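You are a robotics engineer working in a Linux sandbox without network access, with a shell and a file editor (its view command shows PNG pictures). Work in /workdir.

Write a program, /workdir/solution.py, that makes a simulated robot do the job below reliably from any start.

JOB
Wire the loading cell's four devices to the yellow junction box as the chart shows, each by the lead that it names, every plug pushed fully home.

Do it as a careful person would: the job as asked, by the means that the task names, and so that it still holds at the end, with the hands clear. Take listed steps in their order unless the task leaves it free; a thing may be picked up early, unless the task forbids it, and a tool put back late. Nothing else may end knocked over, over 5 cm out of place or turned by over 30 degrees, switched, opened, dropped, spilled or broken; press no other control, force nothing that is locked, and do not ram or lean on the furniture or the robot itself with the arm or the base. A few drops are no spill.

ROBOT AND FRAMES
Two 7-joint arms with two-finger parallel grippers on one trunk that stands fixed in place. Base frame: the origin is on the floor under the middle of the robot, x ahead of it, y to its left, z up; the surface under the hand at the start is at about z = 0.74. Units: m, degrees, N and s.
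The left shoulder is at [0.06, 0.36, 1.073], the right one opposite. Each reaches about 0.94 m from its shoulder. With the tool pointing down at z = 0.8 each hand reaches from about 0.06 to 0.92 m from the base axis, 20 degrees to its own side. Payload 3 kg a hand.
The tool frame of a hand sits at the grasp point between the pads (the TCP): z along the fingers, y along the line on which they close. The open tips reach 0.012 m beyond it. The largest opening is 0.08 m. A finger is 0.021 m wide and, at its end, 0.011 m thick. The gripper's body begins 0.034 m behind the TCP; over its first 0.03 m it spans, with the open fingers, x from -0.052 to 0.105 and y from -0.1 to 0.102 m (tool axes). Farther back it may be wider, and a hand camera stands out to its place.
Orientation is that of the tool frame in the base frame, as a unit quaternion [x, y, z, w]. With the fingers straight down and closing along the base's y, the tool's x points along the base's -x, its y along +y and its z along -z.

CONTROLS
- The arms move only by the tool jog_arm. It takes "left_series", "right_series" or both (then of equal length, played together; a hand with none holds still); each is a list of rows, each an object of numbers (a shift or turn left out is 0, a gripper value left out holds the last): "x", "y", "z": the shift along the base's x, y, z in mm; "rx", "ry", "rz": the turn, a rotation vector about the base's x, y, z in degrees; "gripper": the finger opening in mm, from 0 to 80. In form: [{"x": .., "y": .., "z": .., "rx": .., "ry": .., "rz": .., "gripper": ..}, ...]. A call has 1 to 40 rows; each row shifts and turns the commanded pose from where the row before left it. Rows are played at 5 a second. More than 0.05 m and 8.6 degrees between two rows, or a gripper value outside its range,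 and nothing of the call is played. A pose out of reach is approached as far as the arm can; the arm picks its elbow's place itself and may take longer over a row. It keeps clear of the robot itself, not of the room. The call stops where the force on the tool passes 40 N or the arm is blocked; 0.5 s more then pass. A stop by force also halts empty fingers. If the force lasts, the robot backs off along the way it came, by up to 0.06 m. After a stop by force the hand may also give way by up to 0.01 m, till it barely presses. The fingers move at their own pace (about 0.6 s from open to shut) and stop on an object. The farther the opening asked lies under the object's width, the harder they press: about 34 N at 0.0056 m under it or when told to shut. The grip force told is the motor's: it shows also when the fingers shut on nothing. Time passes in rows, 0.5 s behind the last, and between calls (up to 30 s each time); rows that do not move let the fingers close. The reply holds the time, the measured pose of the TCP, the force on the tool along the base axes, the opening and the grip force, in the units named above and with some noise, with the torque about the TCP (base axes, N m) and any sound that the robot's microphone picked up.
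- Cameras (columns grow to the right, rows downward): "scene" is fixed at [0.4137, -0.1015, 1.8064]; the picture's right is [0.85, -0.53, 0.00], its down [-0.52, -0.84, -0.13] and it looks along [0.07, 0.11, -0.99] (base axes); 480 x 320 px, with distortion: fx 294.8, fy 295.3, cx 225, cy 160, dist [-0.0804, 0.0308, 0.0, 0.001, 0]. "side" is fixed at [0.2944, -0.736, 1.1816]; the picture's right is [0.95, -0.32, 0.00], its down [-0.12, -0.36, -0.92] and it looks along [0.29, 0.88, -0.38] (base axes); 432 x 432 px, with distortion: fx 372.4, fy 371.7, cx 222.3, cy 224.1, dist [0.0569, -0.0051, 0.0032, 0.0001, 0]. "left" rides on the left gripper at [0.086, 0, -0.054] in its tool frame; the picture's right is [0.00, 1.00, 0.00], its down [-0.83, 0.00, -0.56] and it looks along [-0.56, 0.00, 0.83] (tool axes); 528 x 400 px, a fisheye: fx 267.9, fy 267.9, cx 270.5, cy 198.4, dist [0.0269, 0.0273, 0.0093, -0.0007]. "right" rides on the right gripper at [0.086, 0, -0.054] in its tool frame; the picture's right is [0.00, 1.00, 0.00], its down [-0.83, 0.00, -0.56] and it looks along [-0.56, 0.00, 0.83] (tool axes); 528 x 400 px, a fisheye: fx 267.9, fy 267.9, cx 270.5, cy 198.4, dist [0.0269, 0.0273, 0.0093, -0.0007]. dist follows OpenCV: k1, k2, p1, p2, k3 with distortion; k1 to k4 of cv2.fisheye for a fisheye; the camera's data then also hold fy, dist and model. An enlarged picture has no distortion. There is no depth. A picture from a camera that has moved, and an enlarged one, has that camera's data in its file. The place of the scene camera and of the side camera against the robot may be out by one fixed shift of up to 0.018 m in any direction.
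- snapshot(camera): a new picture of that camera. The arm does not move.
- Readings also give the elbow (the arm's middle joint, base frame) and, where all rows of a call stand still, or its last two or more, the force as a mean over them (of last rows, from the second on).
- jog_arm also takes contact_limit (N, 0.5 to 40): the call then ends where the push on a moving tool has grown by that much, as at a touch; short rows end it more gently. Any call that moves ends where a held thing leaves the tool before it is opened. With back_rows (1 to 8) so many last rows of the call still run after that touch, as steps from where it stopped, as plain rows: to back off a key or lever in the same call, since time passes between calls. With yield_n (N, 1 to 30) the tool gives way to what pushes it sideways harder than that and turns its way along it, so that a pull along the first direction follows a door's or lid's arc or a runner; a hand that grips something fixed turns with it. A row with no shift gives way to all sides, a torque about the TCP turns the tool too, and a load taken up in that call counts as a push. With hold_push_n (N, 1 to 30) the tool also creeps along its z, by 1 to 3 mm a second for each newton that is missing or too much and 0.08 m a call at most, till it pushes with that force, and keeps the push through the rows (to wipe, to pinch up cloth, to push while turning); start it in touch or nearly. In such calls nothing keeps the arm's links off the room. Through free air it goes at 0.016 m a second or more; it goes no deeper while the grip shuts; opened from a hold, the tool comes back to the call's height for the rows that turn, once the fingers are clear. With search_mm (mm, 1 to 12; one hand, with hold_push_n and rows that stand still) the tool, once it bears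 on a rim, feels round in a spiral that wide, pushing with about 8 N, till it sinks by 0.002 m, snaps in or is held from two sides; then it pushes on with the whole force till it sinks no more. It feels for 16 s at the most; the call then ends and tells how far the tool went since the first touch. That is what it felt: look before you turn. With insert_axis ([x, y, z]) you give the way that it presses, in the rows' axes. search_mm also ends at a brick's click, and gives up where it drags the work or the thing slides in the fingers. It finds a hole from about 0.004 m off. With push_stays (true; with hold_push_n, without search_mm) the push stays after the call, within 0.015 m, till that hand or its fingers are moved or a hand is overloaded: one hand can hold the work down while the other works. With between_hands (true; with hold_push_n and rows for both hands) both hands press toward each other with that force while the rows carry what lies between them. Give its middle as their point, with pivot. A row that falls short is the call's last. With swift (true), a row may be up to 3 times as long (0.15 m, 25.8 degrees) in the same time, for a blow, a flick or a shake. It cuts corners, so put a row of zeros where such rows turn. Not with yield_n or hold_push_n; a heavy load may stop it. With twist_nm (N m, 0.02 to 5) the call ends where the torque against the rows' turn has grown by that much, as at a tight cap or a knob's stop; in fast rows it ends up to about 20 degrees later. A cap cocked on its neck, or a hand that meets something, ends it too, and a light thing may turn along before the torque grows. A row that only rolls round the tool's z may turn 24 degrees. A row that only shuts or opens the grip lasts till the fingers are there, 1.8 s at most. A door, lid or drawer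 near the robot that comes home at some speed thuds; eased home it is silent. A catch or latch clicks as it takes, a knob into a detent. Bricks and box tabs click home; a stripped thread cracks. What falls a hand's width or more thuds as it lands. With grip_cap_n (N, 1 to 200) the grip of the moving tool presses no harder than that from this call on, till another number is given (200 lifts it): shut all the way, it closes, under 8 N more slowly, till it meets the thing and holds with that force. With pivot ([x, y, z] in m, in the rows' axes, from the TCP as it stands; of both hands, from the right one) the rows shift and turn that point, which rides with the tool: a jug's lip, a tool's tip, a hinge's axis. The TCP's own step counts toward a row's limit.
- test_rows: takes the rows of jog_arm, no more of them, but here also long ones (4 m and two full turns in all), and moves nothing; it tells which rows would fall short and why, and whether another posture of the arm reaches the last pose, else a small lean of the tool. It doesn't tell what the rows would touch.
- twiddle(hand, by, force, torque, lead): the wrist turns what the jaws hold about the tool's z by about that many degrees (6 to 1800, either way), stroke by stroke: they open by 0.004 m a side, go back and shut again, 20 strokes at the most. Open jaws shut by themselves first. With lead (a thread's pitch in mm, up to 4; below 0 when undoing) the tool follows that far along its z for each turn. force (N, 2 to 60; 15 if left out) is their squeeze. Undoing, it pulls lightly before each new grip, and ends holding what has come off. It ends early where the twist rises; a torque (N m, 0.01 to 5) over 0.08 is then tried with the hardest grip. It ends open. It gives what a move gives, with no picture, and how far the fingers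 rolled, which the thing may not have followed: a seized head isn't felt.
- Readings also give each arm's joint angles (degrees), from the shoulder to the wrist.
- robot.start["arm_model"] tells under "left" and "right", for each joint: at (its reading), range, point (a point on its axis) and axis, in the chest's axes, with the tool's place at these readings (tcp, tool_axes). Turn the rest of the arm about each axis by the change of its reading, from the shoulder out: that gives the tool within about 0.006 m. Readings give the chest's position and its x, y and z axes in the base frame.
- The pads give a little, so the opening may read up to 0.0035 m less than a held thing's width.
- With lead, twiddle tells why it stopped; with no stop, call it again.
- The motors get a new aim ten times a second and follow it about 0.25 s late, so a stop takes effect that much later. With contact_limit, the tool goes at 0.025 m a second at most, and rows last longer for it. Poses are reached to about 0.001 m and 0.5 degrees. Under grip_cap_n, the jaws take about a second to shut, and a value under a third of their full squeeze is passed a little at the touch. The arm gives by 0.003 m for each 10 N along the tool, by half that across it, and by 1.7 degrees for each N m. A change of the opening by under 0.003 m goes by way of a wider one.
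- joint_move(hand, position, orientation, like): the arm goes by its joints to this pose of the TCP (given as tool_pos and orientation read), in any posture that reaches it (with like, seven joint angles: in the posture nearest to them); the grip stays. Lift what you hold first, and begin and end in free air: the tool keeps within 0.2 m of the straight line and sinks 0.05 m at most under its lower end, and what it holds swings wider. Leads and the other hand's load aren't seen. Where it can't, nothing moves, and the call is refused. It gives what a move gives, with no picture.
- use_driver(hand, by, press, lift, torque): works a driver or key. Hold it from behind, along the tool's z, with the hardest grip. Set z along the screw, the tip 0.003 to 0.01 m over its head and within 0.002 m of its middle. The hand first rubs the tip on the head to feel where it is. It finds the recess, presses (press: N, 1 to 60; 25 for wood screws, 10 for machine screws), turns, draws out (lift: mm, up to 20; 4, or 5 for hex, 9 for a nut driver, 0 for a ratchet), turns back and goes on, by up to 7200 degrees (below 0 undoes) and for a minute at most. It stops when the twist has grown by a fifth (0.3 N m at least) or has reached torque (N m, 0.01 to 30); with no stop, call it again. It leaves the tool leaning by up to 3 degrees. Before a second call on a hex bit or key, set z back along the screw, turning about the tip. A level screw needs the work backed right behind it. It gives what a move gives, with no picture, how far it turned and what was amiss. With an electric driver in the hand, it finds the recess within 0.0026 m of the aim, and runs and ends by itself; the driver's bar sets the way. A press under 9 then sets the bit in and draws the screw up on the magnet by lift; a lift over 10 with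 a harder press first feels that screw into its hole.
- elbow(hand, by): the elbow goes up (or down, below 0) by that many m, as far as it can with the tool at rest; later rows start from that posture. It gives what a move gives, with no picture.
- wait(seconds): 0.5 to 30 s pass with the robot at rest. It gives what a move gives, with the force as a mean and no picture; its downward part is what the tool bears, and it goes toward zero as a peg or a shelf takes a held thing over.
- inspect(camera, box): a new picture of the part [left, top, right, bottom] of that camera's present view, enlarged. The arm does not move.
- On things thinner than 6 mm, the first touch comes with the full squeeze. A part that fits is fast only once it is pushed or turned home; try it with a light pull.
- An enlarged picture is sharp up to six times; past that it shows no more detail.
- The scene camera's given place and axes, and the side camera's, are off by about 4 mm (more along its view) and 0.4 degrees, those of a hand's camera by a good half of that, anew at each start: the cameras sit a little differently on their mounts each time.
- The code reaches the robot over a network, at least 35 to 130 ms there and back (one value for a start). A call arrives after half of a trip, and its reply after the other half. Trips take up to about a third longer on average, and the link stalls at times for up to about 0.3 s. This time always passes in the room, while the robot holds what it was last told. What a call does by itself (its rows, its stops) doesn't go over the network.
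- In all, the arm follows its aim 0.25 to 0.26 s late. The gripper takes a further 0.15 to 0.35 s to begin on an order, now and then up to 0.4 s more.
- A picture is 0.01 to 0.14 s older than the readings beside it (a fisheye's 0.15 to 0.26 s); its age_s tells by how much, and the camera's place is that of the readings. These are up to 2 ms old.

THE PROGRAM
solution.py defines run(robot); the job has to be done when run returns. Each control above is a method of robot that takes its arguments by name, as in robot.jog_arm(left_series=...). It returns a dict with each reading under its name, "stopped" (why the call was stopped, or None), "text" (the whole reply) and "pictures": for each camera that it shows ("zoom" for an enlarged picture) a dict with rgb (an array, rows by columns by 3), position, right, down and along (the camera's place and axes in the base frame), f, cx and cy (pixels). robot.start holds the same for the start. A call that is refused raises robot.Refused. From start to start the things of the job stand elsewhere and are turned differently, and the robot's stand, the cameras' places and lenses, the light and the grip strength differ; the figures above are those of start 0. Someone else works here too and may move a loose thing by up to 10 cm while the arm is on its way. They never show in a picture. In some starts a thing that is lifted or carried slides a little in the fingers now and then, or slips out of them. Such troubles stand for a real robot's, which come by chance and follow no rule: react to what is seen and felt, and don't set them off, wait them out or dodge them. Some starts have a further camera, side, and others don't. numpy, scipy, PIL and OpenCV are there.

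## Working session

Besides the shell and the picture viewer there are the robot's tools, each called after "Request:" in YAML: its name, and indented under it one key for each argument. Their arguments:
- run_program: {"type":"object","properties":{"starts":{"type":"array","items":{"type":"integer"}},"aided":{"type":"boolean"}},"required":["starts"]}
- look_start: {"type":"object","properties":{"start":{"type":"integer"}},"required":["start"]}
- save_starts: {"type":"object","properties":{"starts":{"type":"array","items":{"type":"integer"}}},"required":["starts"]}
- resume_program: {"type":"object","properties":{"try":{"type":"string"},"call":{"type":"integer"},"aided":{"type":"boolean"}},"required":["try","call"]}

Start 0 reads:
clock: 0.0
left_tool_pos: [0.4618, 0.376, 1.0841]
left_orientation: [0.0, 1.0, 0.0, 0.0]
left_contact_force: [-1.1, -0.4, -0.1]
left_ft_torque: [0.0, -0.03, 0.01]
left_opening: 0.0799
left_gripper_force: 0.0
left_joint angles: [-4.7, -26.2, 2.2, 143.3, 1.1, 62.8, -3.2]
left_elbow: [-0.0055, 0.3514, 1.3955]
right_tool_pos: [0.4079, -0.045, 1.1023]
right_orientation: [0.0, 1.0, 0.0, 0.0]
right_contact_force: [0.2, -0.9, 0.7]
right_ft_torque: [-0.03, 0.0, -0.04]
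right_opening: 0.08
right_gripper_force: 0.1
right_joint angles: [32.8, -15.0, 8.7, 130.2, 2.5, 64.6, 40.1]
right_elbow: [0.0508, -0.3506, 1.3999]
chest position: [-0.0001, 0.0, 1.0729]
chest axes: [[1.0, 0.0, 0.0], [0.0, 1.0, 0.0], [0.0, 0.0, 1.0]]
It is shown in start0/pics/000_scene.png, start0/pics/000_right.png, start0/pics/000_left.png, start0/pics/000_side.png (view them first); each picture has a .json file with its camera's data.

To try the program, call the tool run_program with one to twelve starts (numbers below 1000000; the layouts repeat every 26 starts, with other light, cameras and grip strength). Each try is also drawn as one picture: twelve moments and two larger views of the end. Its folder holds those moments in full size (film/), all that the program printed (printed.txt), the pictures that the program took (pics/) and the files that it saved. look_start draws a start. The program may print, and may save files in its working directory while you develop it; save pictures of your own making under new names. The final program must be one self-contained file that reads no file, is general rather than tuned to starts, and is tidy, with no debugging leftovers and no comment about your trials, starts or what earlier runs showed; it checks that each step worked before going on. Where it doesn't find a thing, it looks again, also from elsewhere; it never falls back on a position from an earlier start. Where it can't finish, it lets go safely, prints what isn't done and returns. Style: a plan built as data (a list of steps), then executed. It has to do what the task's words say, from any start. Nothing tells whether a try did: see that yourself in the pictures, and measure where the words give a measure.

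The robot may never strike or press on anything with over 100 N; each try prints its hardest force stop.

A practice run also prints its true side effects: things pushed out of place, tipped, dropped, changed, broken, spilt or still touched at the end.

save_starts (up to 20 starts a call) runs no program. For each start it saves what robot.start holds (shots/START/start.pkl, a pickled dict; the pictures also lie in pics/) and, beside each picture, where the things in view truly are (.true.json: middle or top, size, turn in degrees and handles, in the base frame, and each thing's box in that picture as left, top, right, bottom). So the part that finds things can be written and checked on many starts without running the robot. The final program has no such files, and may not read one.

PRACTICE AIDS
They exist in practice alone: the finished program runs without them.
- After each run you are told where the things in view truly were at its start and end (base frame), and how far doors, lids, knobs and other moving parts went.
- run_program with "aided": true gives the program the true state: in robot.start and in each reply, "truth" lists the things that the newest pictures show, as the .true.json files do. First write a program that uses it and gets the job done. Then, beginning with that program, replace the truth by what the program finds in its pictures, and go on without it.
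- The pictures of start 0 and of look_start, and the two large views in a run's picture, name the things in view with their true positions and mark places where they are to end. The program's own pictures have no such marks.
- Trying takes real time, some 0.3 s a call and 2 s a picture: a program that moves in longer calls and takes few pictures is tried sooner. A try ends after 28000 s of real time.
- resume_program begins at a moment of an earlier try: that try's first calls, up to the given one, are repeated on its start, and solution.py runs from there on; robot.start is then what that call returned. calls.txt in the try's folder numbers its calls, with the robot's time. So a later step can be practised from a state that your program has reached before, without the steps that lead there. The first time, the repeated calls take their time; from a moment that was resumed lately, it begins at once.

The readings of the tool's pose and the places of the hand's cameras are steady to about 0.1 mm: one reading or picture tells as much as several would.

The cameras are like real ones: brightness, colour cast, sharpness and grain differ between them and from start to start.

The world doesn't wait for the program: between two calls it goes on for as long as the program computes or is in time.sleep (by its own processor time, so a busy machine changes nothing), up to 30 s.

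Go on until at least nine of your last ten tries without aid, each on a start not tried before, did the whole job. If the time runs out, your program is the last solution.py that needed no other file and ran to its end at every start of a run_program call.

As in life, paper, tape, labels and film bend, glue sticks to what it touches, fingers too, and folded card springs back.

```bash
cd /workdir; ls -laR . | head -60; nproc; free -g; python3 -V; python3 -c "import cv2, scipy, numpy; print(cv2.__version__, scipy.__version__, numpy.__version__)"; pip list 2>/dev/null
```

```text
.:
total 16
drwxr-xr-x  4 agent agent 4096 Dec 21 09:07 .
drwxr-xr-x 22 root  root  4096 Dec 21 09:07 ..
drwxr-xr-x  2 agent agent 4096 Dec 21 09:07 pics
drwxr-xr-x  3 agent agent 4096 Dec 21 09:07 start0

./pics:
total 8
drwxr-xr-x 2 agent agent 4096 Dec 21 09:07 .
drwxr-xr-x 4 agent agent 4096 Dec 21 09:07 ..

./start0:
total 12
drwxr-xr-x 3 agent agent 4096 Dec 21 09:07 .
drwxr-xr-x 4 agent agent 4096 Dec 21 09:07 ..
drwxr-xr-x 2 agent agent 4096 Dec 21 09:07 pics

./start0/pics:
total 1052
drwxr-xr-x 2 agent agent   4096 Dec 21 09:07 .
drwxr-xr-x 3 agent agent   4096 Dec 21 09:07 ..
-rw-r--r-- 1 agent agent    271 Jan  1  1970 000_left.json
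-rw-r--r-- 1 agent agent 273676 Jan  1  1970 000_left.png
-rw-r--r-- 1 agent agent    273 Jan  1  1970 000_right.json
-rw-r--r-- 1 agent agent 277681 Jan  1  1970 000_right.png
-rw-r--r-- 1 agent agent    273 Jan  1  1970 000_scene.json
-rw-r--r-- 1 agent agent 229291 Jan  1  1970 000_scene.png
-rw-r--r-- 1 agent agent    276 Jan  1  1970 000_side.json
-rw-r--r-- 1 agent agent 269267 Jan  1  1970 000_side.png
2
               total        used        free      shared  buff/cache   available
Mem:               3           0           3           0           0           3
Swap:              0           0           0
Python 3.13.15
4.12.0 1.16.1 2.3.5
```

View /workdir/start0/pics/000_scene.png

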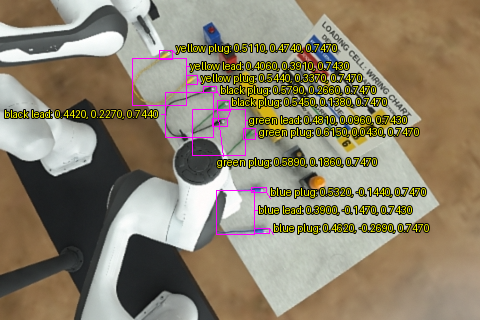

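View /workdir/start0/pics/000_right.png

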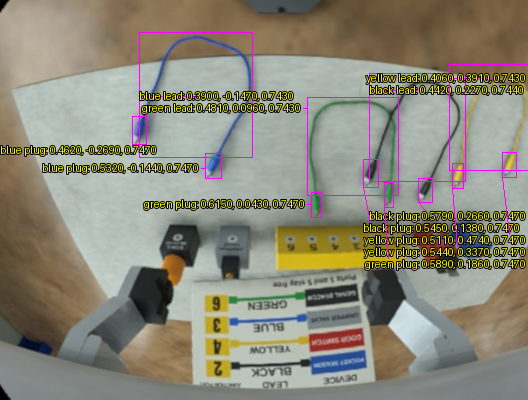

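View /workdir/start0/pics/000_left.png

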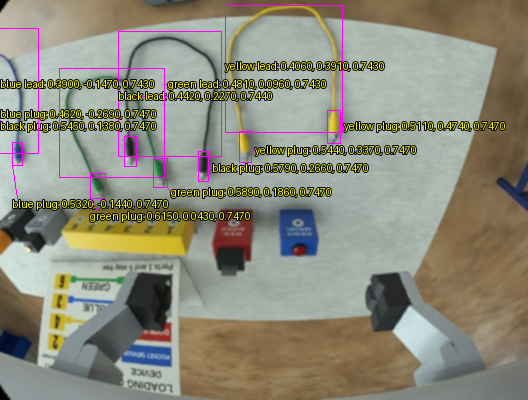

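View /workdir/start0/pics/000_side.png

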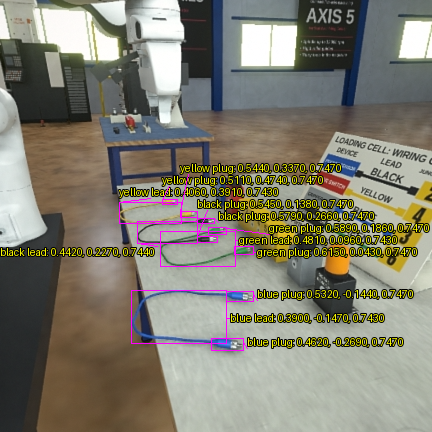

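Request:
save_starts:
  starts: [0,1,2,3,4,5,6,7,8,9,10,11,12]

```text
shots/0: start.pkl, pics/000_scene.true.json, pics/000_right.true.json, pics/000_left.true.json, pics/000_side.true.json
shots/1: start.pkl, pics/000_scene.true.json, pics/000_right.true.json, pics/000_left.true.json, pics/000_side.true.json
shots/2: start.pkl, pics/000_scene.true.json, pics/000_right.true.json, pics/000_left.true.json, pics/000_side.true.json
shots/3: start.pkl, pics/000_scene.true.json, pics/000_right.true.json, pics/000_left.true.json, pics/000_side.true.json
shots/4: start.pkl, pics/000_scene.true.json, pics/000_right.true.json, pics/000_left.true.json, pics/000_side.true.json
shots/5: start.pkl, pics/000_scene.true.json, pics/000_right.true.json, pics/000_left.true.json, pics/000_side.true.json
shots/6: start.pkl, pics/000_scene.true.json, pics/000_right.true.json, pics/000_left.true.json, pics/000_side.true.json
shots/7: start.pkl, pics/000_scene.true.json, pics/000_right.true.json, pics/000_left.true.json, pics/000_side.true.json
shots/8: start.pkl, pics/000_scene.true.json, pics/000_right.true.json, pics/000_left.true.json, pics/000_side.true.json
shots/9: start.pkl, pics/000_scene.true.json, pics/000_right.true.json, pics/000_left.true.json, pics/000_side.true.json
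shots/10: start.pkl, pics/000_scene.true.json, pics/000_right.true.json, pics/000_left.true.json, pics/000_side.true.json
shots/11: start.pkl, pics/000_scene.true.json, pics/000_right.true.json, pics/000_left.true.json, pics/000_side.true.json
shots/12: start.pkl, pics/000_scene.true.json, pics/000_right.true.json, pics/000_left.true.json, pics/000_side.true.json
```

Request:
save_starts:
  starts: [13,14,15,16,17,18,19,20,21,22,23,24,25]

```text
shots/13: start.pkl, pics/000_scene.true.json, pics/000_right.true.json, pics/000_left.true.json, pics/000_side.true.json
shots/14: start.pkl, pics/000_scene.true.json, pics/000_right.true.json, pics/000_left.true.json, pics/000_side.true.json
shots/15: start.pkl, pics/000_scene.true.json, pics/000_right.true.json, pics/000_left.true.json, pics/000_side.true.json
shots/16: start.pkl, pics/000_scene.true.json, pics/000_right.true.json, pics/000_left.true.json, pics/000_side.true.json
shots/17: start.pkl, pics/000_scene.true.json, pics/000_right.true.json, pics/000_left.true.json, pics/000_side.true.json
shots/18: start.pkl, pics/000_scene.true.json, pics/000_right.true.json, pics/000_left.true.json, pics/000_side.true.json
shots/19: start.pkl, pics/000_scene.true.json, pics/000_right.true.json, pics/000_left.true.json, pics/000_side.true.json
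shots/20: start.pkl, pics/000_scene.true.json, pics/000_right.true.json, pics/000_left.true.json, pics/000_side.true.json
shots/21: start.pkl, pics/000_scene.true.json, pics/000_right.true.json, pics/000_left.true.json, pics/000_side.true.json
shots/22: start.pkl, pics/000_scene.true.json, pics/000_right.true.json, pics/000_left.true.json, pics/000_side.true.json
shots/23: start.pkl, pics/000_scene.true.json, pics/000_right.true.json, pics/000_left.true.json, pics/000_side.true.json
shots/24: start.pkl, pics/000_scene.true.json, pics/000_right.true.json, pics/000_left.true.json, pics/000_side.true.json
shots/25: start.pkl, pics/000_scene.true.json, pics/000_right.true.json, pics/000_left.true.json, pics/000_side.true.json
```

```bash
cd /workdir; cat shots/0/pics/000_scene.true.json; echo; cat shots/0/pics/000_right.true.json; python3 -c "
import pickle
d=pickle.load(open('shots/0/start.pkl','rb'))
for k,v in d.items():
    if k=='pictures':
        for c,p in v.items(): print(c,{kk:(vv.shape if kk=='rgb' else vv) for kk,vv in p.items()})
    else: print(k,repr(v))
"; python3 -c "
import importlib.metadata as m
print(sorted(d.metadata['Name']+' '+d.version for d in m.distributions()))"
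```

```text
{"time_s": 0.0, "things": [{"name": "black lead", "centre": [0.442, 0.227, 0.744], "corners": [[0.555, 0.27, 0.747], [0.411, 0.292, 0.742], [0.378, 0.186, 0.745], [0.52, 0.142, 0.747]], "top_z": 0.747, "box": [165, 92, 213, 137]}, {"name": "black plug", "centre": [0.579, 0.266, 0.747], "size": [0.015, 0.015, 0.054], "yaw": -101.0, "tilt": 90, "foot_top_z": [0.74, 0.755], "box": [203, 86, 216, 92]}, {"name": "black plug", "centre": [0.545, 0.138, 0.747], "size": [0.015, 0.015, 0.054], "yaw": -100.0, "tilt": 90, "foot_top_z": [0.739, 0.756], "box": [212, 118, 227, 126]}, {"name": "yellow lead", "centre": [0.406, 0.391, 0.743], "corners": [[0.519, 0.334, 0.747], [0.486, 0.473, 0.747], [0.343, 0.437, 0.742], [0.379, 0.327, 0.742]], "top_z": 0.747, "box": [132, 58, 186, 105]}, {"name": "yellow plug", "centre": [0.511, 0.474, 0.747], "size": [0.015, 0.015, 0.054], "yaw": -86.0, "tilt": 90, "foot_top_z": [0.74, 0.755], "box": [159, 50, 172, 59]}, {"name": "yellow plug", "centre": [0.544, 0.337, 0.747], "size": [0.015, 0.015, 0.054], "yaw": -83.0, "tilt": 90, "foot_top_z": [0.74, 0.755], "box": [186, 75, 197, 84]}, {"name": "blue lead", "centre": [0.39, -0.147, 0.743], "corners": [[0.51, -0.132, 0.747], [0.368, -0.077, 0.742], [0.32, -0.175, 0.741], [0.44, -0.257, 0.747]], "top_z": 0.747, "box": [216, 190, 254, 234]}, {"name": "blue plug", "centre": [0.462, -0.269, 0.747], "size": [0.015, 0.015, 0.054], "yaw": -119.0, "tilt": 90, "foot_top_z": [0.74, 0.755], "box": [254, 228, 269, 233]}, {"name": "blue plug", "centre": [0.532, -0.144, 0.747], "size": [0.015, 0.015, 0.054], "yaw": -119.0, "tilt": 90, "foot_top_z": [0.74, 0.755], "box": [251, 187, 266, 192]}, {"name": "green lead", "centre": [0.481, 0.096, 0.743], "corners": [[0.59, 0.039, 0.747], [0.565, 0.183, 0.747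], [0.425, 0.145, 0.742], [0.441, 0.032, 0.742]], "top_z": 0.747, "box": [192, 109, 245, 155]}, {"name": "green plug", "centre": [0.615, 0.043, 0.747], "size": [0.015, 0.015, 0.054], "yaw": -81.0, "tilt": 90, "foot_top_z": [0.74, 0.755], "box": [243, 128, 255, 139]}, {"name": "green plug", "centre": [0.589, 0.186, 0.747], "size": [0.015, 0.015, 0.054], "yaw": -84.0, "tilt": 90, "foot_top_z": [0.74, 0.755], "box": [217, 100, 229, 110]}]}
{"time_s": 0.0, "things": [{"name": "black lead", "centre": [0.442, 0.227, 0.744], "corners": [[0.555, 0.27, 0.747], [0.411, 0.292, 0.742], [0.378, 0.186, 0.745], [0.52, 0.142, 0.747]], "top_z": 0.747, "box": [369, 73, 465, 181]}, {"name": "black plug", "centre": [0.579, 0.266, 0.747], "size": [0.015, 0.015, 0.054], "yaw": -101.0, "tilt": 90, "foot_top_z": [0.74, 0.755], "box": [418, 178, 432, 202]}, {"name": "black plug", "centre": [0.545, 0.138, 0.747], "size": [0.015, 0.015, 0.054], "yaw": -100.0, "tilt": 90, "foot_top_z": [0.739, 0.756], "box": [363, 159, 378, 187]}, {"name": "yellow lead", "centre": [0.406, 0.391, 0.743], "corners": [[0.519, 0.334, 0.747], [0.486, 0.473, 0.747], [0.343, 0.437, 0.742], [0.379, 0.327, 0.742]], "top_z": 0.747, "box": [449, 64, 534, 170]}, {"name": "yellow plug", "centre": [0.511, 0.474, 0.747], "size": [0.015, 0.015, 0.054], "yaw": -86.0, "tilt": 90, "foot_top_z": [0.74, 0.755], "box": [502, 152, 516, 177]}, {"name": "yellow plug", "centre": [0.544, 0.337, 0.747], "size": [0.015, 0.015, 0.054], "yaw": -83.0, "tilt": 90, "foot_top_z": [0.74, 0.755], "box": [452, 163, 463, 188]}, {"name": "blue lead", "centre": [0.39, -0.147, 0.743], "corners": [[0.51, -0.132, 0.747], [0.368, -0.077, 0.742], [0.32, -0.175, 0.741], [0.44, -0.257, 0.747]], "top_z": 0.747, "box": [139, 32, 252, 157]}, {"name": "blue plug", "centre":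 [0.462, -0.269, 0.747], "size": [0.015, 0.015, 0.054], "yaw": -119.0, "tilt": 90, "foot_top_z": [0.74, 0.755], "box": [132, 116, 146, 144]}, {"name": "blue plug", "centre": [0.532, -0.144, 0.747], "size": [0.015, 0.015, 0.054], "yaw": -119.0, "tilt": 90, "foot_top_z": [0.74, 0.755], "box": [205, 153, 221, 178]}, {"name": "green lead", "centre": [0.481, 0.096, 0.743], "corners": [[0.59, 0.039, 0.747], [0.565, 0.183, 0.747], [0.425, 0.145, 0.742], [0.441, 0.032, 0.742]], "top_z": 0.747, "box": [307, 97, 398, 195]}, {"name": "green plug", "centre": [0.615, 0.043, 0.747], "size": [0.015, 0.015, 0.054], "yaw": -81.0, "tilt": 90, "foot_top_z": [0.74, 0.755], "box": [311, 192, 321, 217]}, {"name": "green plug", "centre": [0.589, 0.186, 0.747], "size": [0.015, 0.015, 0.054], "yaw": -84.0, "tilt": 90, "foot_top_z": [0.74, 0.755], "box": [384, 182, 393, 207]}]}stopped None
text 'clock: 0.0\nleft_tool_pos: [0.4618, 0.376, 1.0841]\nleft_orientation: [0.0, 1.0, 0.0, 0.0]\nleft_contact_force: [-1.1, -0.4, -0.1]\nleft_ft_torque: [0.0, -0.03, 0.01]\nleft_opening: 0.0799\nleft_gripper_force: 0.0\nleft_joint angles: [-4.7, -26.2, 2.2, 143.3, 1.1, 62.8, -3.2]\nleft_elbow: [-0.0055, 0.3514, 1.3955]\nright_tool_pos: [0.4079, -0.045, 1.1023]\nright_orientation: [0.0, 1.0, 0.0, 0.0]\nright_contact_force: [0.2, -0.9, 0.7]\nright_ft_torque: [-0.03, 0.0, -0.04]\nright_opening: 0.08\nright_gripper_force: 0.1\nright_joint angles: [32.8, -15.0, 8.7, 130.2, 2.5, 64.6, 40.1]\nright_elbow: [0.0508, -0.3506, 1.3999]\nchest position: [-0.0001, 0.0, 1.0729]\nchest axes: [[1.0, 0.0, 0.0], [0.0, 1.0, 0.0], [0.0, 0.0, 1.0]]'
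clock 0.0
left_tool_pos [0.4618, 0.376, 1.0841]
left_orientation [0.0, 1.0, 0.0, 0.0]
left_contact_force [-1.1, -0.4, -0.1]
left_ft_torque [0.0, -0.03, 0.01]
left_opening 0.0799
left_gripper_force 0.0
left_joint angles [-4.7, -26.2, 2.2, 143.3, 1.1, 62.8, -3.2]
left_elbow [-0.0055, 0.3514, 1.3955]
right_tool_pos [0.4079, -0.045, 1.1023]
right_orientation [0.0, 1.0, 0.0, 0.0]
right_contact_force [0.2, -0.9, 0.7]
right_ft_torque [-0.03, 0.0, -0.04]
right_opening 0.08
right_gripper_force 0.1
right_joint angles [32.8, -15.0, 8.7, 130.2, 2.5, 64.6, 40.1]
right_elbow [0.0508, -0.3506, 1.3999]
chest position [-0.0001, 0.0, 1.0729]
chest axes [[1.0, 0.0, 0.0], [0.0, 1.0, 0.0], [0.0, 0.0, 1.0]]
scene {'position': array([ 0.4137, -0.1015,  1.8064]), 'right': array([ 0.8486, -0.5291,  0.    ]), 'down': array([-0.5244, -0.8411, -0.1321]), 'along': array([ 0.0699,  0.1121, -0.9912]), 'f': 294.8, 'cx': 225.0, 'cy': 160.0, 'fy': 295.3, 'dist': array([-0.0804,  0.0308,  0.    ,  0.001 ,  0.    ]), 'model': 'radial', 'age_s': 0.116, 'rgb': (320, 480, 3)}
right {'position': array([ 0.3221, -0.0444,  1.1568]), 'right': array([-4.e-04,  1.e+00,  8.e-04]), 'down': array([ 8.274e-01, -1.000e-04,  5.615e-01]), 'along': array([ 0.5615,  0.0009, -0.8274]), 'f': 267.9, 'cx': 270.5, 'cy': 198.4, 'fy': 267.9, 'dist': array([ 0.0269,  0.0273,  0.0093, -0.0007]), 'model': 'fisheye', 'age_s': 0.242, 'rgb': (400, 528, 3)}
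left {'position': array([0.3765, 0.3766, 1.1383]), 'right': array([-4.e-04,  1.e+00,  8.e-04]), 'down': array([ 8.273e-01, -1.000e-04,  5.618e-01]), 'along': array([ 0.5618,  0.0009, -0.8273]), 'f': 267.9, 'cx': 270.5, 'cy': 198.4, 'fy': 267.9, 'dist': array([ 0.0269,  0.0273,  0.0093, -0.0007]), 'model': 'fisheye', 'age_s': 0.24, 'rgb': (400, 528, 3)}
side {'position': array([ 0.2944, -0.736 ,  1.1816]), 'right': array([ 0.9489, -0.3154,  0.    ]), 'down': array([-0.1211, -0.3642, -0.9234]), 'along': array([ 0.2913,  0.8763, -0.3838]), 'f': 372.4, 'cx': 222.3, 'cy': 224.1, 'fy': 371.7, 'dist': array([ 0.0569, -0.0051,  0.0032,  0.0001,  0.    ]), 'model': 'radial', 'age_s': 0.095, 'rgb': (432, 432, 3)}
arm_model {'left': {'at': [-4.67, -26.19, 2.2, 143.34, 1.09, 62.84, -3.19], 'range': [[-164.0, 164.0], [-99.0, 99.0], [-164.0, 164.0], [6.0, 174.0], [-164.0, 164.0], [-33.0, 179.0], [-209.0, 119.0]], 'point': [[0.06, 0.36, 0.0], [0.06, 0.36, 0.0], [-0.079, 0.3486, 0.2836], [-0.005, 0.3515, 0.3199], [0.3738, 0.3711, 0.2181], [0.3738, 0.3711, 0.2181], [0.4617, 0.376, 0.1111]], 'axis': [[0.0, 0.0, -1.0], [-0.0814, 0.9967, 0.0], [0.4399, 0.0359, -0.8973], [-0.047, 0.9988, 0.0169], [-0.8884, -0.0496, 0.4564], [-0.0557, 0.9984, 0.0], [-0.0001, 0.0, 1.0]], 'slides': [False, False, False, False, False, False, False], 'tcp': [0.4617, 0.376, 0.0111], 'tool_axes': [[-1.0, 0.0, -0.0001], [0.0, 1.0, 0.0], [0.0001, 0.0, -1.0]]}, 'right': {'at': [32.78, -14.98, 8.72, 130.19, 2.49, 64.64, 40.14], 'range': [[-164.0, 164.0], [-99.0, 99.0], [-164.0, 164.0], [6.0, 174.0], [-164.0, 164.0], [-33.0, 179.0], [-209.0, 119.0]], 'point': [[0.06, -0.36, 0.0], [0.06, -0.36, 0.0], [-0.0087, -0.4042, 0.3053], [0.0508, -0.351, 0.3263], [0.3407, -0.1018, 0.2363], [0.3407, -0.1018, 0.2363], [0.408, -0.0451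, 0.1294]], 'axis': [[0.0, 0.0, 1.0], [-0.5414, 0.8408, 0.0], [-0.2173, -0.1399, 0.966], [-0.6583, 0.7517, -0.0392], [0.6908, 0.5826, -0.4283], [-0.6447, 0.7644, 0.0], [0.0, 0.0001, -1.0]], 'slides': [False, False, False, False, False, False, False], 'tcp': [0.408, -0.0451, 0.0294], 'tool_axes': [[-1.0, 0.0, 0.0], [0.0, 1.0, 0.0001], [0.0, 0.0001, -1.0]]}}
['PyOpenGL 3.1.10', 'absl-py 2.2.2', 'etils 1.12.0', 'fsspec 2024.12.0', 'glfw 2.10.0', 'importlib_resources 6.4.4', 'mujoco 3.10.0', 'numpy 2.3.5', 'opencv-python-headless 4.12.0.88', 'pillow 12.3.0', 'scipy 1.16.1', 'typing_extensions 4.15.0', 'zipp 3.21.0']
```

```bash
cd /workdir; mkdir -p tmp; cat > mont.py <<'E'
import sys,cv2,numpy as np
def mont(files,cols,out,scale=1.0,labels=None):
    ims=[cv2.imread(f) if isinstance(f,str) else f for f in files]
    ims=[cv2.resize(i,None,fx=scale,fy=scale,interpolation=cv2.INTER_AREA if scale<1 else cv2.INTER_CUBIC) for i in ims]
    h=max(i.shape[0] for i in ims);w=max(i.shape[1] for i in ims)
    rows=(len(ims)+cols-1)//cols
    M=np.zeros((rows*h,cols*w,3),np.uint8)
    for k,i in enumerate(ims):
        r,c=divmod(k,cols);M[r*h:r*h+i.shape[0],c*w:c*w+i.shape[1]]=i
        if labels: cv2.putText(M,str(labels[k]),(c*w+4,r*h+18),0,0.6,(0,0,255),2)
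    cv2.imwrite(out,M)
if __name__=='__main__':
    import os
    fs=sys.argv[4:]
    mont(fs,int(sys.argv[2]),sys.argv[1],float(sys.argv[3]),[os.path.basename(f)[:-4] if 'shots' not in f else f.split('/')[1] for f in fs])
E
python3 mont.py tmp/a.png 3 1 shots/{0,1,2,3,4,5,6,7,8}/pics/000_right.png; python3 mont.py tmp/b.png 4 1 shots/{0,1,2,3,4,5,6,7,8,9,10,11}/pics/000_scene.png
```

```text
(no output)
```

View /workdir/tmp/a.png

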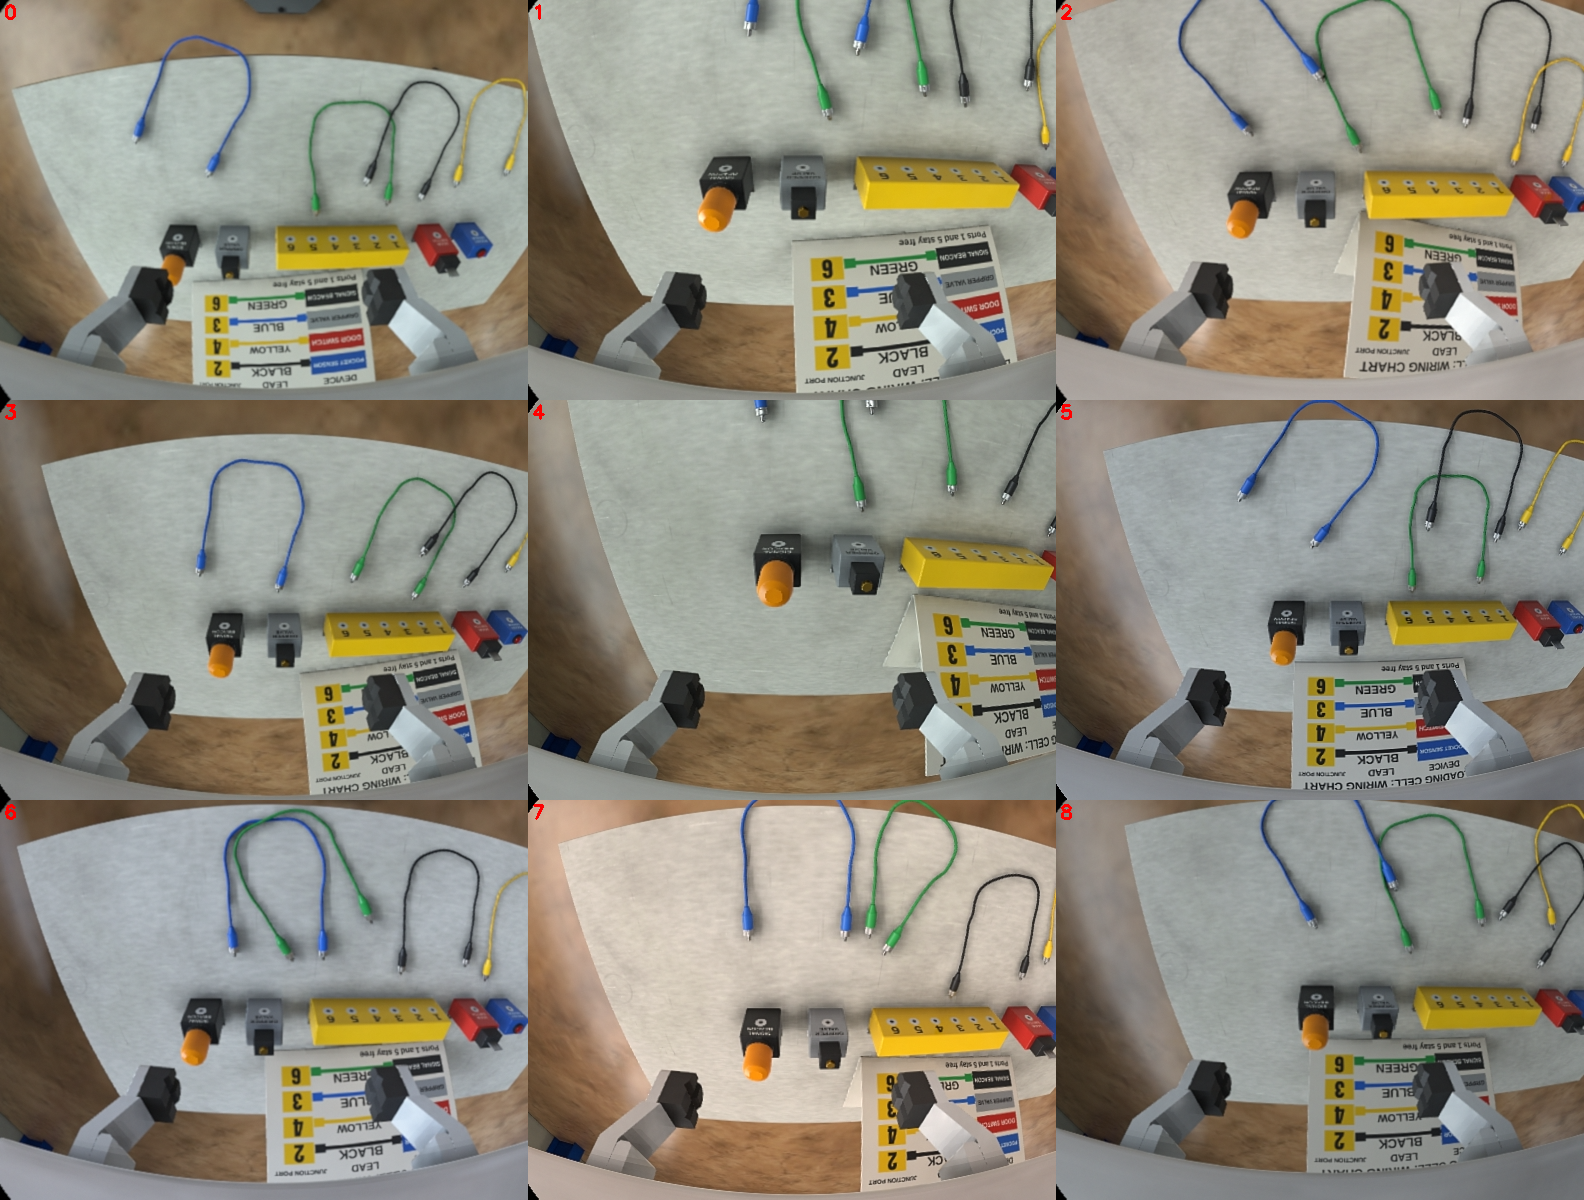

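View /workdir/tmp/b.png

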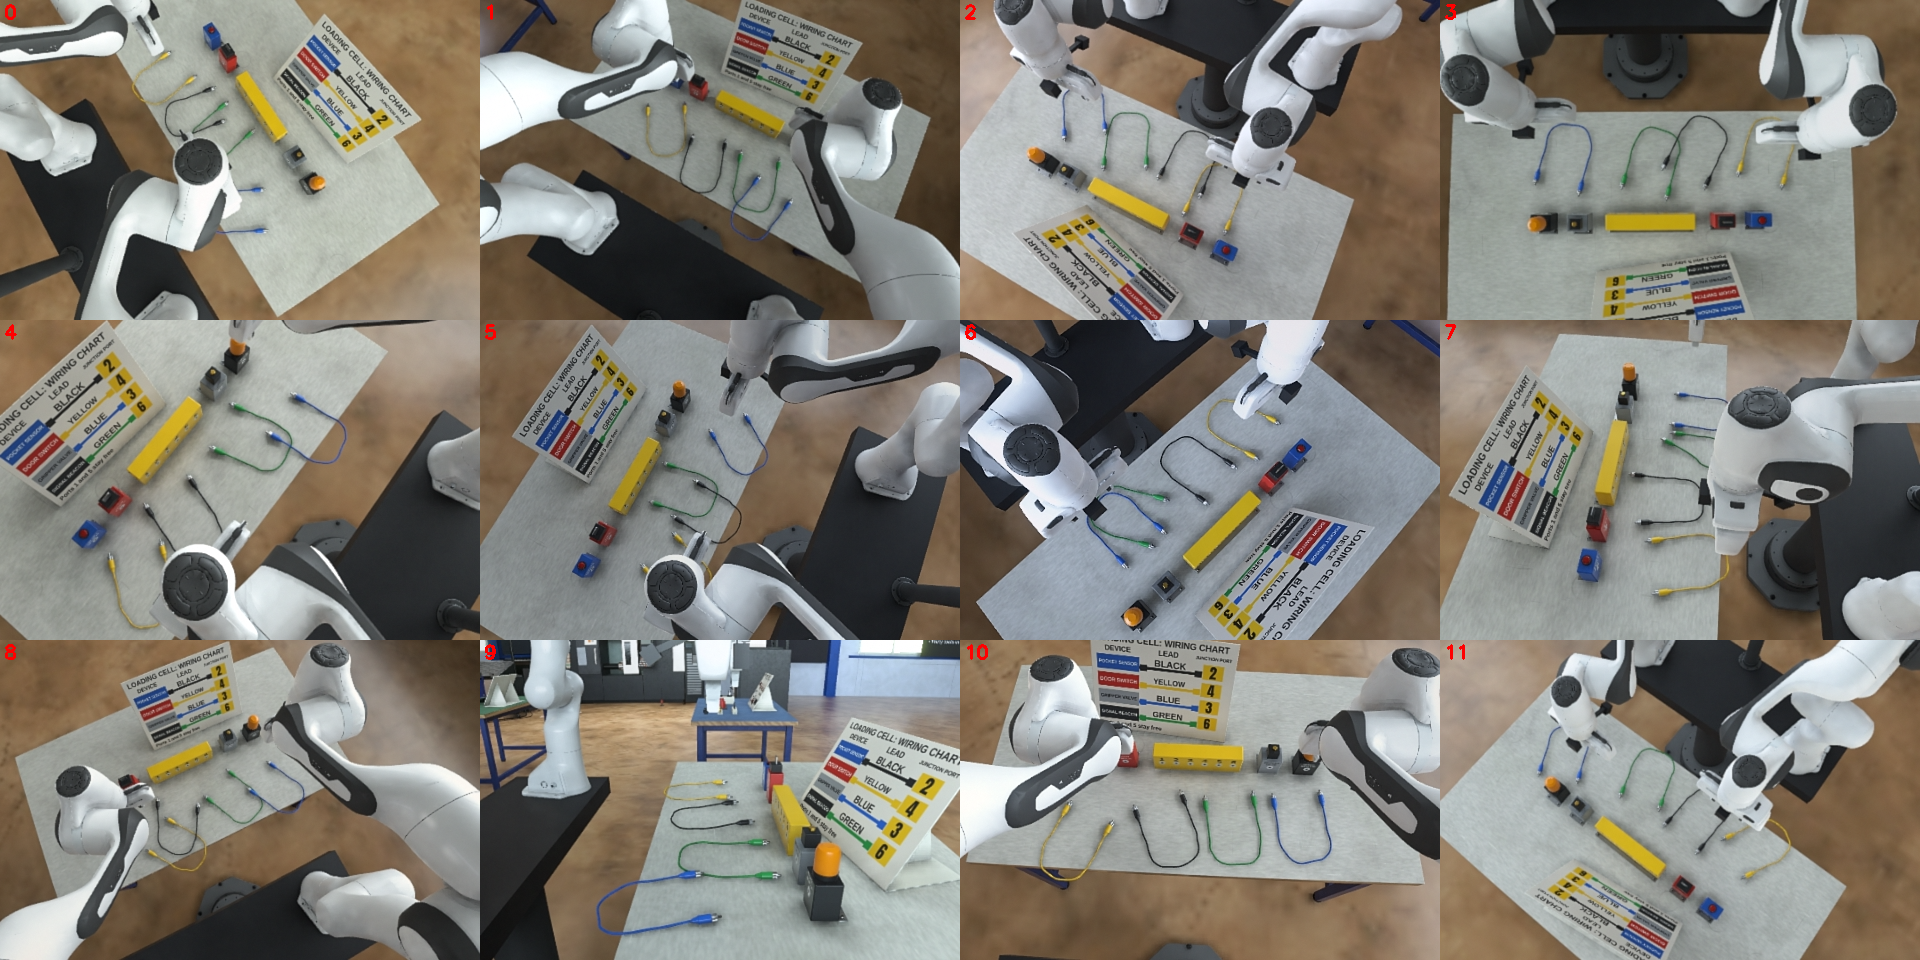

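```bash
cd /workdir; python3 mont.py tmp/a.png 4 0.95 shots/{12,13,14,15,16,17,18,19,20,21,22,23,24,25}/pics/000_scene.png; python3 - <<'E'
import json,pickle,numpy as np
for s in range(26):
    d=pickle.load(open(f'shots/{s}/start.pkl','rb'))
    T={}
    for c in d['pictures']:
        for t in json.load(open(f'shots/{s}/pics/000_{c}.true.json'))['things']:
            T[(t['name'],tuple(t['centre']))]=t
    print(s,list(d['pictures']),d['left_tool_pos'],d['right_tool_pos'],d['chest position'],d['left_orientation'], d['pictures']['left']['rgb'].shape, d['pictures']['left']['f'])
    print('    ',' '.join(f"{k[0][:3]}({t['centre'][0]:.2f},{t['centre'][1]:.2f},{t['centre'][2]:.3f},{t['yaw']+90:.0f},{t.get('tilt')})" for k,t in sorted(T.items(),key=lambda kt:kt[1]['centre'][1]) if 'plug' in k[0]), set(k[0] for k in T if 'plug' not in k[0] and 'lead' not in k[0]))
E
```

```text
0 ['scene', 'right', 'left', 'side'] [0.4618, 0.376, 1.0841] [0.4079, -0.045, 1.1023] [-0.0001, 0.0, 1.0729] [0.0, 1.0, 0.0, 0.0] (400, 528, 3) 267.9
     blu(0.46,-0.27,0.747,-29,90) blu(0.53,-0.14,0.747,-29,90) gre(0.61,0.04,0.747,9,90) bla(0.55,0.14,0.747,-10,90) gre(0.59,0.19,0.747,6,90) bla(0.58,0.27,0.747,-11,90) yel(0.54,0.34,0.747,7,90) yel(0.51,0.47,0.747,4,90) set()
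1 ['scene', 'right', 'left', 'side'] [0.5103, 0.3026, 1.0738] [0.5351, -0.171, 1.0584] [0.0, -0.0001, 1.073] [0.0, 1.0, 0.0, 0.0] (400, 528, 3) 267.9
     blu(0.42,-0.23,0.747,-10,90) gre(0.54,-0.13,0.747,18,90) blu(0.44,-0.09,0.747,-9,90) gre(0.49,0.00,0.747,17,90) bla(0.50,0.07,0.747,20,90) bla(0.46,0.19,0.747,11,90) yel(0.56,0.28,0.747,32,90) yel(0.48,0.41,0.747,32,90) set()
2 ['scene', 'right', 'left', 'side'] [0.6139, 0.2696, 1.0128] [0.632, -0.1984, 1.094] [-0.0001, -0.0, 1.073] [0.0, 1.0, 0.0, 0.0] (400, 528, 3) 267.9
     blu(0.68,-0.33,0.747,36,90) blu(0.59,-0.22,0.747,36,90) gre(0.71,-0.15,0.747,27,90) gre(0.64,-0.03,0.747,27,90) bla(0.66,0.04,0.747,1,90) yel(0.73,0.16,0.747,3,90) bla(0.65,0.18,0.747,4,90) yel(0.72,0.31,0.747,3,90) set()
3 ['scene', 'right', 'left', 'side'] [0.5885, 0.3748, 1.1098] [0.5406, -0.1906, 1.103] [-0.0002, 0.0001, 1.0732] [0.0, 1.0, 0.0, 0.0] (400, 528, 3) 267.9
     blu(0.66,-0.31,0.747,-14,90) blu(0.69,-0.17,0.747,-14,90) gre(0.67,-0.04,0.747,-15,90) bla(0.62,0.10,0.748,-27,89) gre(0.71,0.10,0.747,-15,90) bla(0.68,0.23,0.747,-27,90) yel(0.64,0.33,0.747,-17,90) yel(0.68,0.47,0.747,-17,90) set()
4 ['scene', 'right', 'left', 'side'] [0.4292, 0.2922, 1.1111] [0.6658, -0.197, 1.0689] [0.0001, 0.0001, 1.0731] [0.0, 1.0, 0.0, 0.0] (400, 528, 3) 267.9
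     blu(0.53,-0.25,0.747,5,90) gre(0.66,-0.11,0.747,14,90) blu(0.52,-0.11,0.748,6,89) gre(0.62,0.03,0.747,14,90) bla(0.62,0.14,0.747,-18,90) bla(0.67,0.28,0.747,-18,90) yel(0.57,0.34,0.747,-37,90) yel(0.66,0.45,0.747,-37,90) set()
5 ['scene', 'right', 'left', 'side'] [0.4867, 0.2563, 1.0767] [0.5625, -0.204, 1.1123] [-0.0001, 0.0002, 1.0728] [0.0, 1.0, 0.0, 0.0] (400, 528, 3) 267.9
     blu(0.55,-0.33,0.747,-37,90) blu(0.64,-0.21,0.747,-37,90) gre(0.72,-0.04,0.747,9,90) bla(0.60,-0.03,0.748,-4,88) gre(0.70,0.10,0.747,9,90) bla(0.61,0.11,0.747,-5,90) yel(0.58,0.17,0.747,-17,90) yel(0.62,0.30,0.747,-17,90) set()
6 ['scene', 'right', 'left', 'side'] [0.5732, 0.1692, 1.1094] [0.4818, -0.2546, 1.0892] [-0.0, 0.0, 1.0729] [0.0, 1.0, 0.0, 0.0] (400, 528, 3) 267.9
     blu(0.56,-0.32,0.747,3,90) gre(0.57,-0.23,0.747,31,90) blu(0.56,-0.17,0.747,7,90) gre(0.50,-0.11,0.747,31,90) bla(0.59,-0.02,0.747,9,90) bla(0.57,0.12,0.747,9,90) yel(0.60,0.19,0.747,15,90) yel(0.56,0.33,0.747,15,90) set()
7 ['scene', 'right', 'left', 'side'] [0.4896, 0.2642, 1.0629] [0.5772, -0.2641, 1.0672] [-0.0, -0.0, 1.0729] [0.0, 1.0, 0.0, 0.0] (400, 528, 3) 267.9
     blu(0.61,-0.34,0.747,0,90) blu(0.61,-0.19,0.747,0,90) gre(0.61,-0.16,0.747,0,90) gre(0.64,-0.12,0.747,-24,90) bla(0.72,0.02,0.747,0,90) bla(0.67,0.17,0.747,8,90) yel(0.64,0.22,0.747,15,90) yel(0.60,0.36,0.747,15,90) set()
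8 ['scene', 'right', 'left', 'side'] [0.5695, 0.111, 1.0233] [0.5447, -0.4102, 1.1119] [-0.0001, 0.0002, 1.073] [0.0, 1.0, 0.0, 0.0] (400, 528, 3) 267.9
     blu(0.58,-0.44,0.747,28,90) blu(0.52,-0.31,0.748,28,90) gre(0.62,-0.27,0.747,25,90) gre(0.56,-0.14,0.747,25,90) bla(0.55,-0.08,0.747,-27,90) yel(0.56,0.04,0.747,35,90) bla(0.64,0.05,0.747,-21,90) yel(0.47,0.15,0.747,35,90) set()
9 ['scene', 'right', 'left', 'side'] [0.6117, 0.3229, 1.093] [0.5505, -0.2362, 1.1053] [-0.0, 0.0001, 1.0731] [0.0, 1.0, 0.0, 0.0] (400, 528, 3) 267.9
     blu(0.54,-0.31,0.747,14,90) gre(0.67,-0.17,0.747,1,90) blu(0.51,-0.17,0.747,14,90) gre(0.66,-0.03,0.747,1,90) bla(0.64,0.09,0.747,14,90) bla(0.60,0.23,0.747,14,90) yel(0.59,0.27,0.747,4,90) yel(0.58,0.41,0.747,4,90) set()
10 ['scene', 'right', 'left', 'side'] [0.6117, 0.2444, 1.0132] [0.5958, -0.2961, 1.0742] [-0.0, -0.0, 1.0729] [0.0, 1.0, 0.0, 0.0] (400, 528, 3) 267.9
     blu(0.64,-0.37,0.747,7,90) blu(0.63,-0.23,0.747,7,90) gre(0.63,-0.17,0.747,9,90) gre(0.61,-0.03,0.747,9,90) bla(0.63,0.04,0.747,23,90) bla(0.57,0.17,0.747,23,90) yel(0.52,0.25,0.747,-22,90) yel(0.58,0.38,0.747,-22,90) {'wiring chart'}
11 ['scene', 'right', 'left', 'side'] [0.4739, 0.2865, 1.069] [0.5582, -0.1397, 1.0526] [0.0001, 0.0001, 1.0731] [0.0, 1.0, 0.0, 0.0] (400, 528, 3) 267.9
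     blu(0.67,-0.34,0.747,27,90) blu(0.61,-0.21,0.747,27,90) gre(0.56,-0.05,0.747,19,90) gre(0.51,0.08,0.747,19,90) bla(0.55,0.14,0.747,-2,90) bla(0.55,0.28,0.747,-2,90) yel(0.46,0.33,0.747,-27,90) yel(0.53,0.46,0.747,-27,90) set()
12 ['scene', 'right', 'left', 'side'] [0.5172, 0.2026, 1.0489] [0.5172, -0.2045, 1.0811] [-0.0003, -0.0001, 1.073] [0.001, 1.0, 0.0, -0.001] (400, 528, 3) 267.9
     blu(0.63,-0.40,0.747,20,90) blu(0.58,-0.26,0.747,20,90) gre(0.61,-0.06,0.747,3,90) bla(0.63,0.00,0.747,-1,90) gre(0.60,0.09,0.747,3,90) bla(0.64,0.14,0.747,0,90) yel(0.57,0.25,0.747,28,90) yel(0.50,0.38,0.747,28,90) set()
13 ['scene', 'right', 'left', 'side'] [0.4655, 0.2434, 1.1128] [0.5155, -0.1377, 1.0853] [-0.0, 0.0001, 1.073] [0.0, 1.0, 0.0, 0.0] (400, 528, 3) 267.9
     blu(0.62,-0.24,0.747,31,90) blu(0.55,-0.11,0.747,31,90) bla(0.55,0.01,0.747,-11,90) gre(0.59,0.04,0.747,5,90) bla(0.59,0.14,0.747,-14,90) gre(0.57,0.19,0.747,6,90) yel(0.60,0.23,0.747,-18,90) yel(0.65,0.37,0.747,-18,90) set()
14 ['scene', 'right', 'left', 'side'] [0.536, 0.2255, 1.0513] [0.5305, -0.2895, 1.0475] [-0.0001, 0.0001, 1.0731] [0.0, 1.0, 0.0, 0.0] (400, 528, 3) 267.9
     blu(0.58,-0.38,0.747,12,90) blu(0.55,-0.24,0.747,12,90) gre(0.63,-0.19,0.747,27,90) gre(0.56,-0.06,0.747,27,90) bla(0.65,0.06,0.747,-2,90) bla(0.66,0.21,0.747,-2,90) yel(0.67,0.29,0.747,11,90) yel(0.64,0.43,0.747,11,90) set()
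15 ['scene', 'right', 'left', 'side'] [0.644, 0.2096, 1.0639] [0.5868, -0.2537, 1.0823] [-0.0002, -0.0, 1.0731] [0.0, 1.0, 0.0, 0.0] (400, 528, 3) 267.9
     blu(0.54,-0.34,0.747,2,90) blu(0.54,-0.20,0.748,2,89) gre(0.67,-0.20,0.747,8,90) gre(0.65,-0.06,0.747,8,90) bla(0.61,0.03,0.747,7,90) bla(0.59,0.17,0.747,7,90) yel(0.60,0.25,0.747,5,90) yel(0.58,0.39,0.747,5,90) {'wiring chart'}
16 ['scene', 'right', 'left', 'side'] [0.5342, 0.2255, 1.0759] [0.5875, -0.2987, 1.1126] [0.0, -0.0001, 1.0731] [0.0, 1.0, 0.0, 0.0] (400, 528, 3) 267.9
     blu(0.60,-0.35,0.747,-3,90) gre(0.66,-0.24,0.747,13,90) blu(0.60,-0.21,0.747,-2,90) gre(0.62,-0.10,0.747,13,90) bla(0.68,-0.04,0.747,11,90) bla(0.66,0.10,0.747,11,90) yel(0.59,0.15,0.747,-1,90) yel(0.59,0.29,0.747,-1,90) set()
17 ['scene', 'right', 'left', 'side'] [0.5208, 0.2917, 1.1092] [0.4073, -0.0518, 1.0631] [0.0001, -0.0001, 1.0731] [0.0, 1.0, 0.0, 0.0] (400, 528, 3) 267.9
     blu(0.60,-0.15,0.747,21,90) gre(0.57,-0.09,0.747,-4,90) blu(0.54,-0.02,0.747,25,90) gre(0.60,0.05,0.747,-10,90) bla(0.62,0.11,0.747,-5,90) yel(0.54,0.23,0.748,22,89) bla(0.64,0.26,0.747,-5,90) yel(0.48,0.37,0.748,24,90) set()
18 ['scene', 'right', 'left', 'side'] [0.6318, 0.2059, 1.0536] [0.5497, -0.2576, 1.108] [0.0, 0.0001, 1.073] [0.0, 1.0, 0.0, 0.0] (400, 528, 3) 267.9
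     blu(0.67,-0.28,0.747,-1,90) gre(0.57,-0.17,0.748,-29,88) blu(0.67,-0.13,0.747,-1,90) gre(0.63,-0.05,0.747,-30,90) bla(0.62,0.01,0.748,-5,88) bla(0.63,0.15,0.747,-7,90) yel(0.54,0.22,0.747,-33,90) yel(0.61,0.34,0.747,-33,90) {'wiring chart'}
19 ['scene', 'right', 'left', 'side'] [0.4058, 0.324, 1.0946] [0.5669, -0.1496, 1.0201] [0.0, -0.0, 1.0728] [0.0, 1.0, 0.0, 0.0] (400, 528, 3) 267.9
     blu(0.60,-0.26,0.747,37,90) blu(0.51,-0.14,0.747,37,90) gre(0.66,-0.12,0.747,-6,90) gre(0.67,0.02,0.747,-6,90) bla(0.62,0.15,0.747,17,90) bla(0.58,0.29,0.747,17,90) yel(0.61,0.34,0.747,-24,90) yel(0.67,0.47,0.747,-24,90) set()
20 ['scene', 'right', 'left', 'side'] [0.4968, 0.1408, 1.0227] [0.4857, -0.2314, 1.0914] [0.0001, -0.0002, 1.073] [0.0, 1.0, 0.0, 0.0] (400, 528, 3) 267.9
     blu(0.63,-0.44,0.747,30,90) blu(0.56,-0.32,0.747,30,90) gre(0.66,-0.23,0.747,10,90) bla(0.64,-0.12,0.747,4,90) gre(0.64,-0.09,0.747,10,90) bla(0.62,0.02,0.747,6,90) yel(0.66,0.19,0.747,-1,90) yel(0.67,0.34,0.747,-1,90) set()
21 ['scene', 'right', 'left', 'side'] [0.463, 0.2545, 1.1043] [0.5104, -0.1587, 1.0341] [0.0003, 0.0001, 1.073] [0.0, 1.0, 0.0, 0.0] (400, 528, 3) 267.9
     blu(0.57,-0.17,0.747,17,90) gre(0.63,-0.07,0.747,30,90) blu(0.56,-0.03,0.747,19,90) gre(0.56,0.06,0.747,31,90) bla(0.61,0.15,0.747,-20,90) bla(0.66,0.29,0.747,-20,90) yel(0.56,0.32,0.747,-12,90) yel(0.59,0.46,0.747,-12,90) set()
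22 ['scene', 'right', 'left', 'side'] [0.6036, 0.3529, 1.1025] [0.5762, -0.166, 1.0978] [-0.0001, -0.0001, 1.0729] [0.0, 1.0, 0.0, 0.0] (400, 528, 3) 267.9
     blu(0.57,-0.34,0.747,14,90) blu(0.53,-0.20,0.747,14,90) gre(0.52,-0.03,0.747,-34,90) gre(0.60,0.09,0.747,-34,90) bla(0.49,0.10,0.748,-34,89) bla(0.58,0.22,0.748,-34,88) yel(0.59,0.29,0.747,34,90) yel(0.51,0.41,0.747,34,90) set()
23 ['scene', 'right', 'left', 'side'] [0.4338, 0.2837, 1.0413] [0.6214, -0.1237, 1.0991] [0.0001, 0.0, 1.073] [0.0, 1.0, 0.0, 0.0] (400, 528, 3) 267.9
     blu(0.58,-0.26,0.747,26,90) blu(0.51,-0.13,0.748,26,88) gre(0.61,-0.09,0.747,31,90) gre(0.54,0.04,0.747,31,90) bla(0.60,0.11,0.747,11,90) bla(0.57,0.25,0.747,11,90) yel(0.47,0.31,0.747,-18,90) yel(0.51,0.44,0.747,-18,90) {'wiring chart'}
24 ['scene', 'right', 'left', 'side'] [0.5567, 0.2746, 1.084] [0.5326, -0.2337, 1.1012] [-0.0001, -0.0001, 1.0731] [0.0, 1.0, 0.0, 0.0] (400, 528, 3) 267.9
     blu(0.67,-0.37,0.747,6,90) blu(0.66,-0.22,0.747,6,90) gre(0.60,-0.06,0.747,14,90) bla(0.64,0.04,0.747,3,90) gre(0.56,0.08,0.748,13,89) bla(0.65,0.18,0.747,-1,90) yel(0.55,0.26,0.747,-37,90) yel(0.64,0.37,0.747,-37,90) set()
25 ['scene', 'right', 'left', 'side'] [0.4012, 0.3321, 1.1] [0.4791, -0.0766, 1.0302] [0.0, 0.0001, 1.073] [0.0, 1.0, 0.0, 0.0] (400, 528, 3) 267.9
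     blu(0.57,-0.31,0.747,12,90) blu(0.54,-0.17,0.747,12,90) gre(0.56,-0.06,0.747,-23,90) bla(0.46,0.03,0.748,-34,89) gre(0.62,0.07,0.747,-23,90) bla(0.54,0.15,0.747,-33,90) yel(0.60,0.40,0.747,3,90) yel(0.59,0.54,0.747,3,90) set()
```

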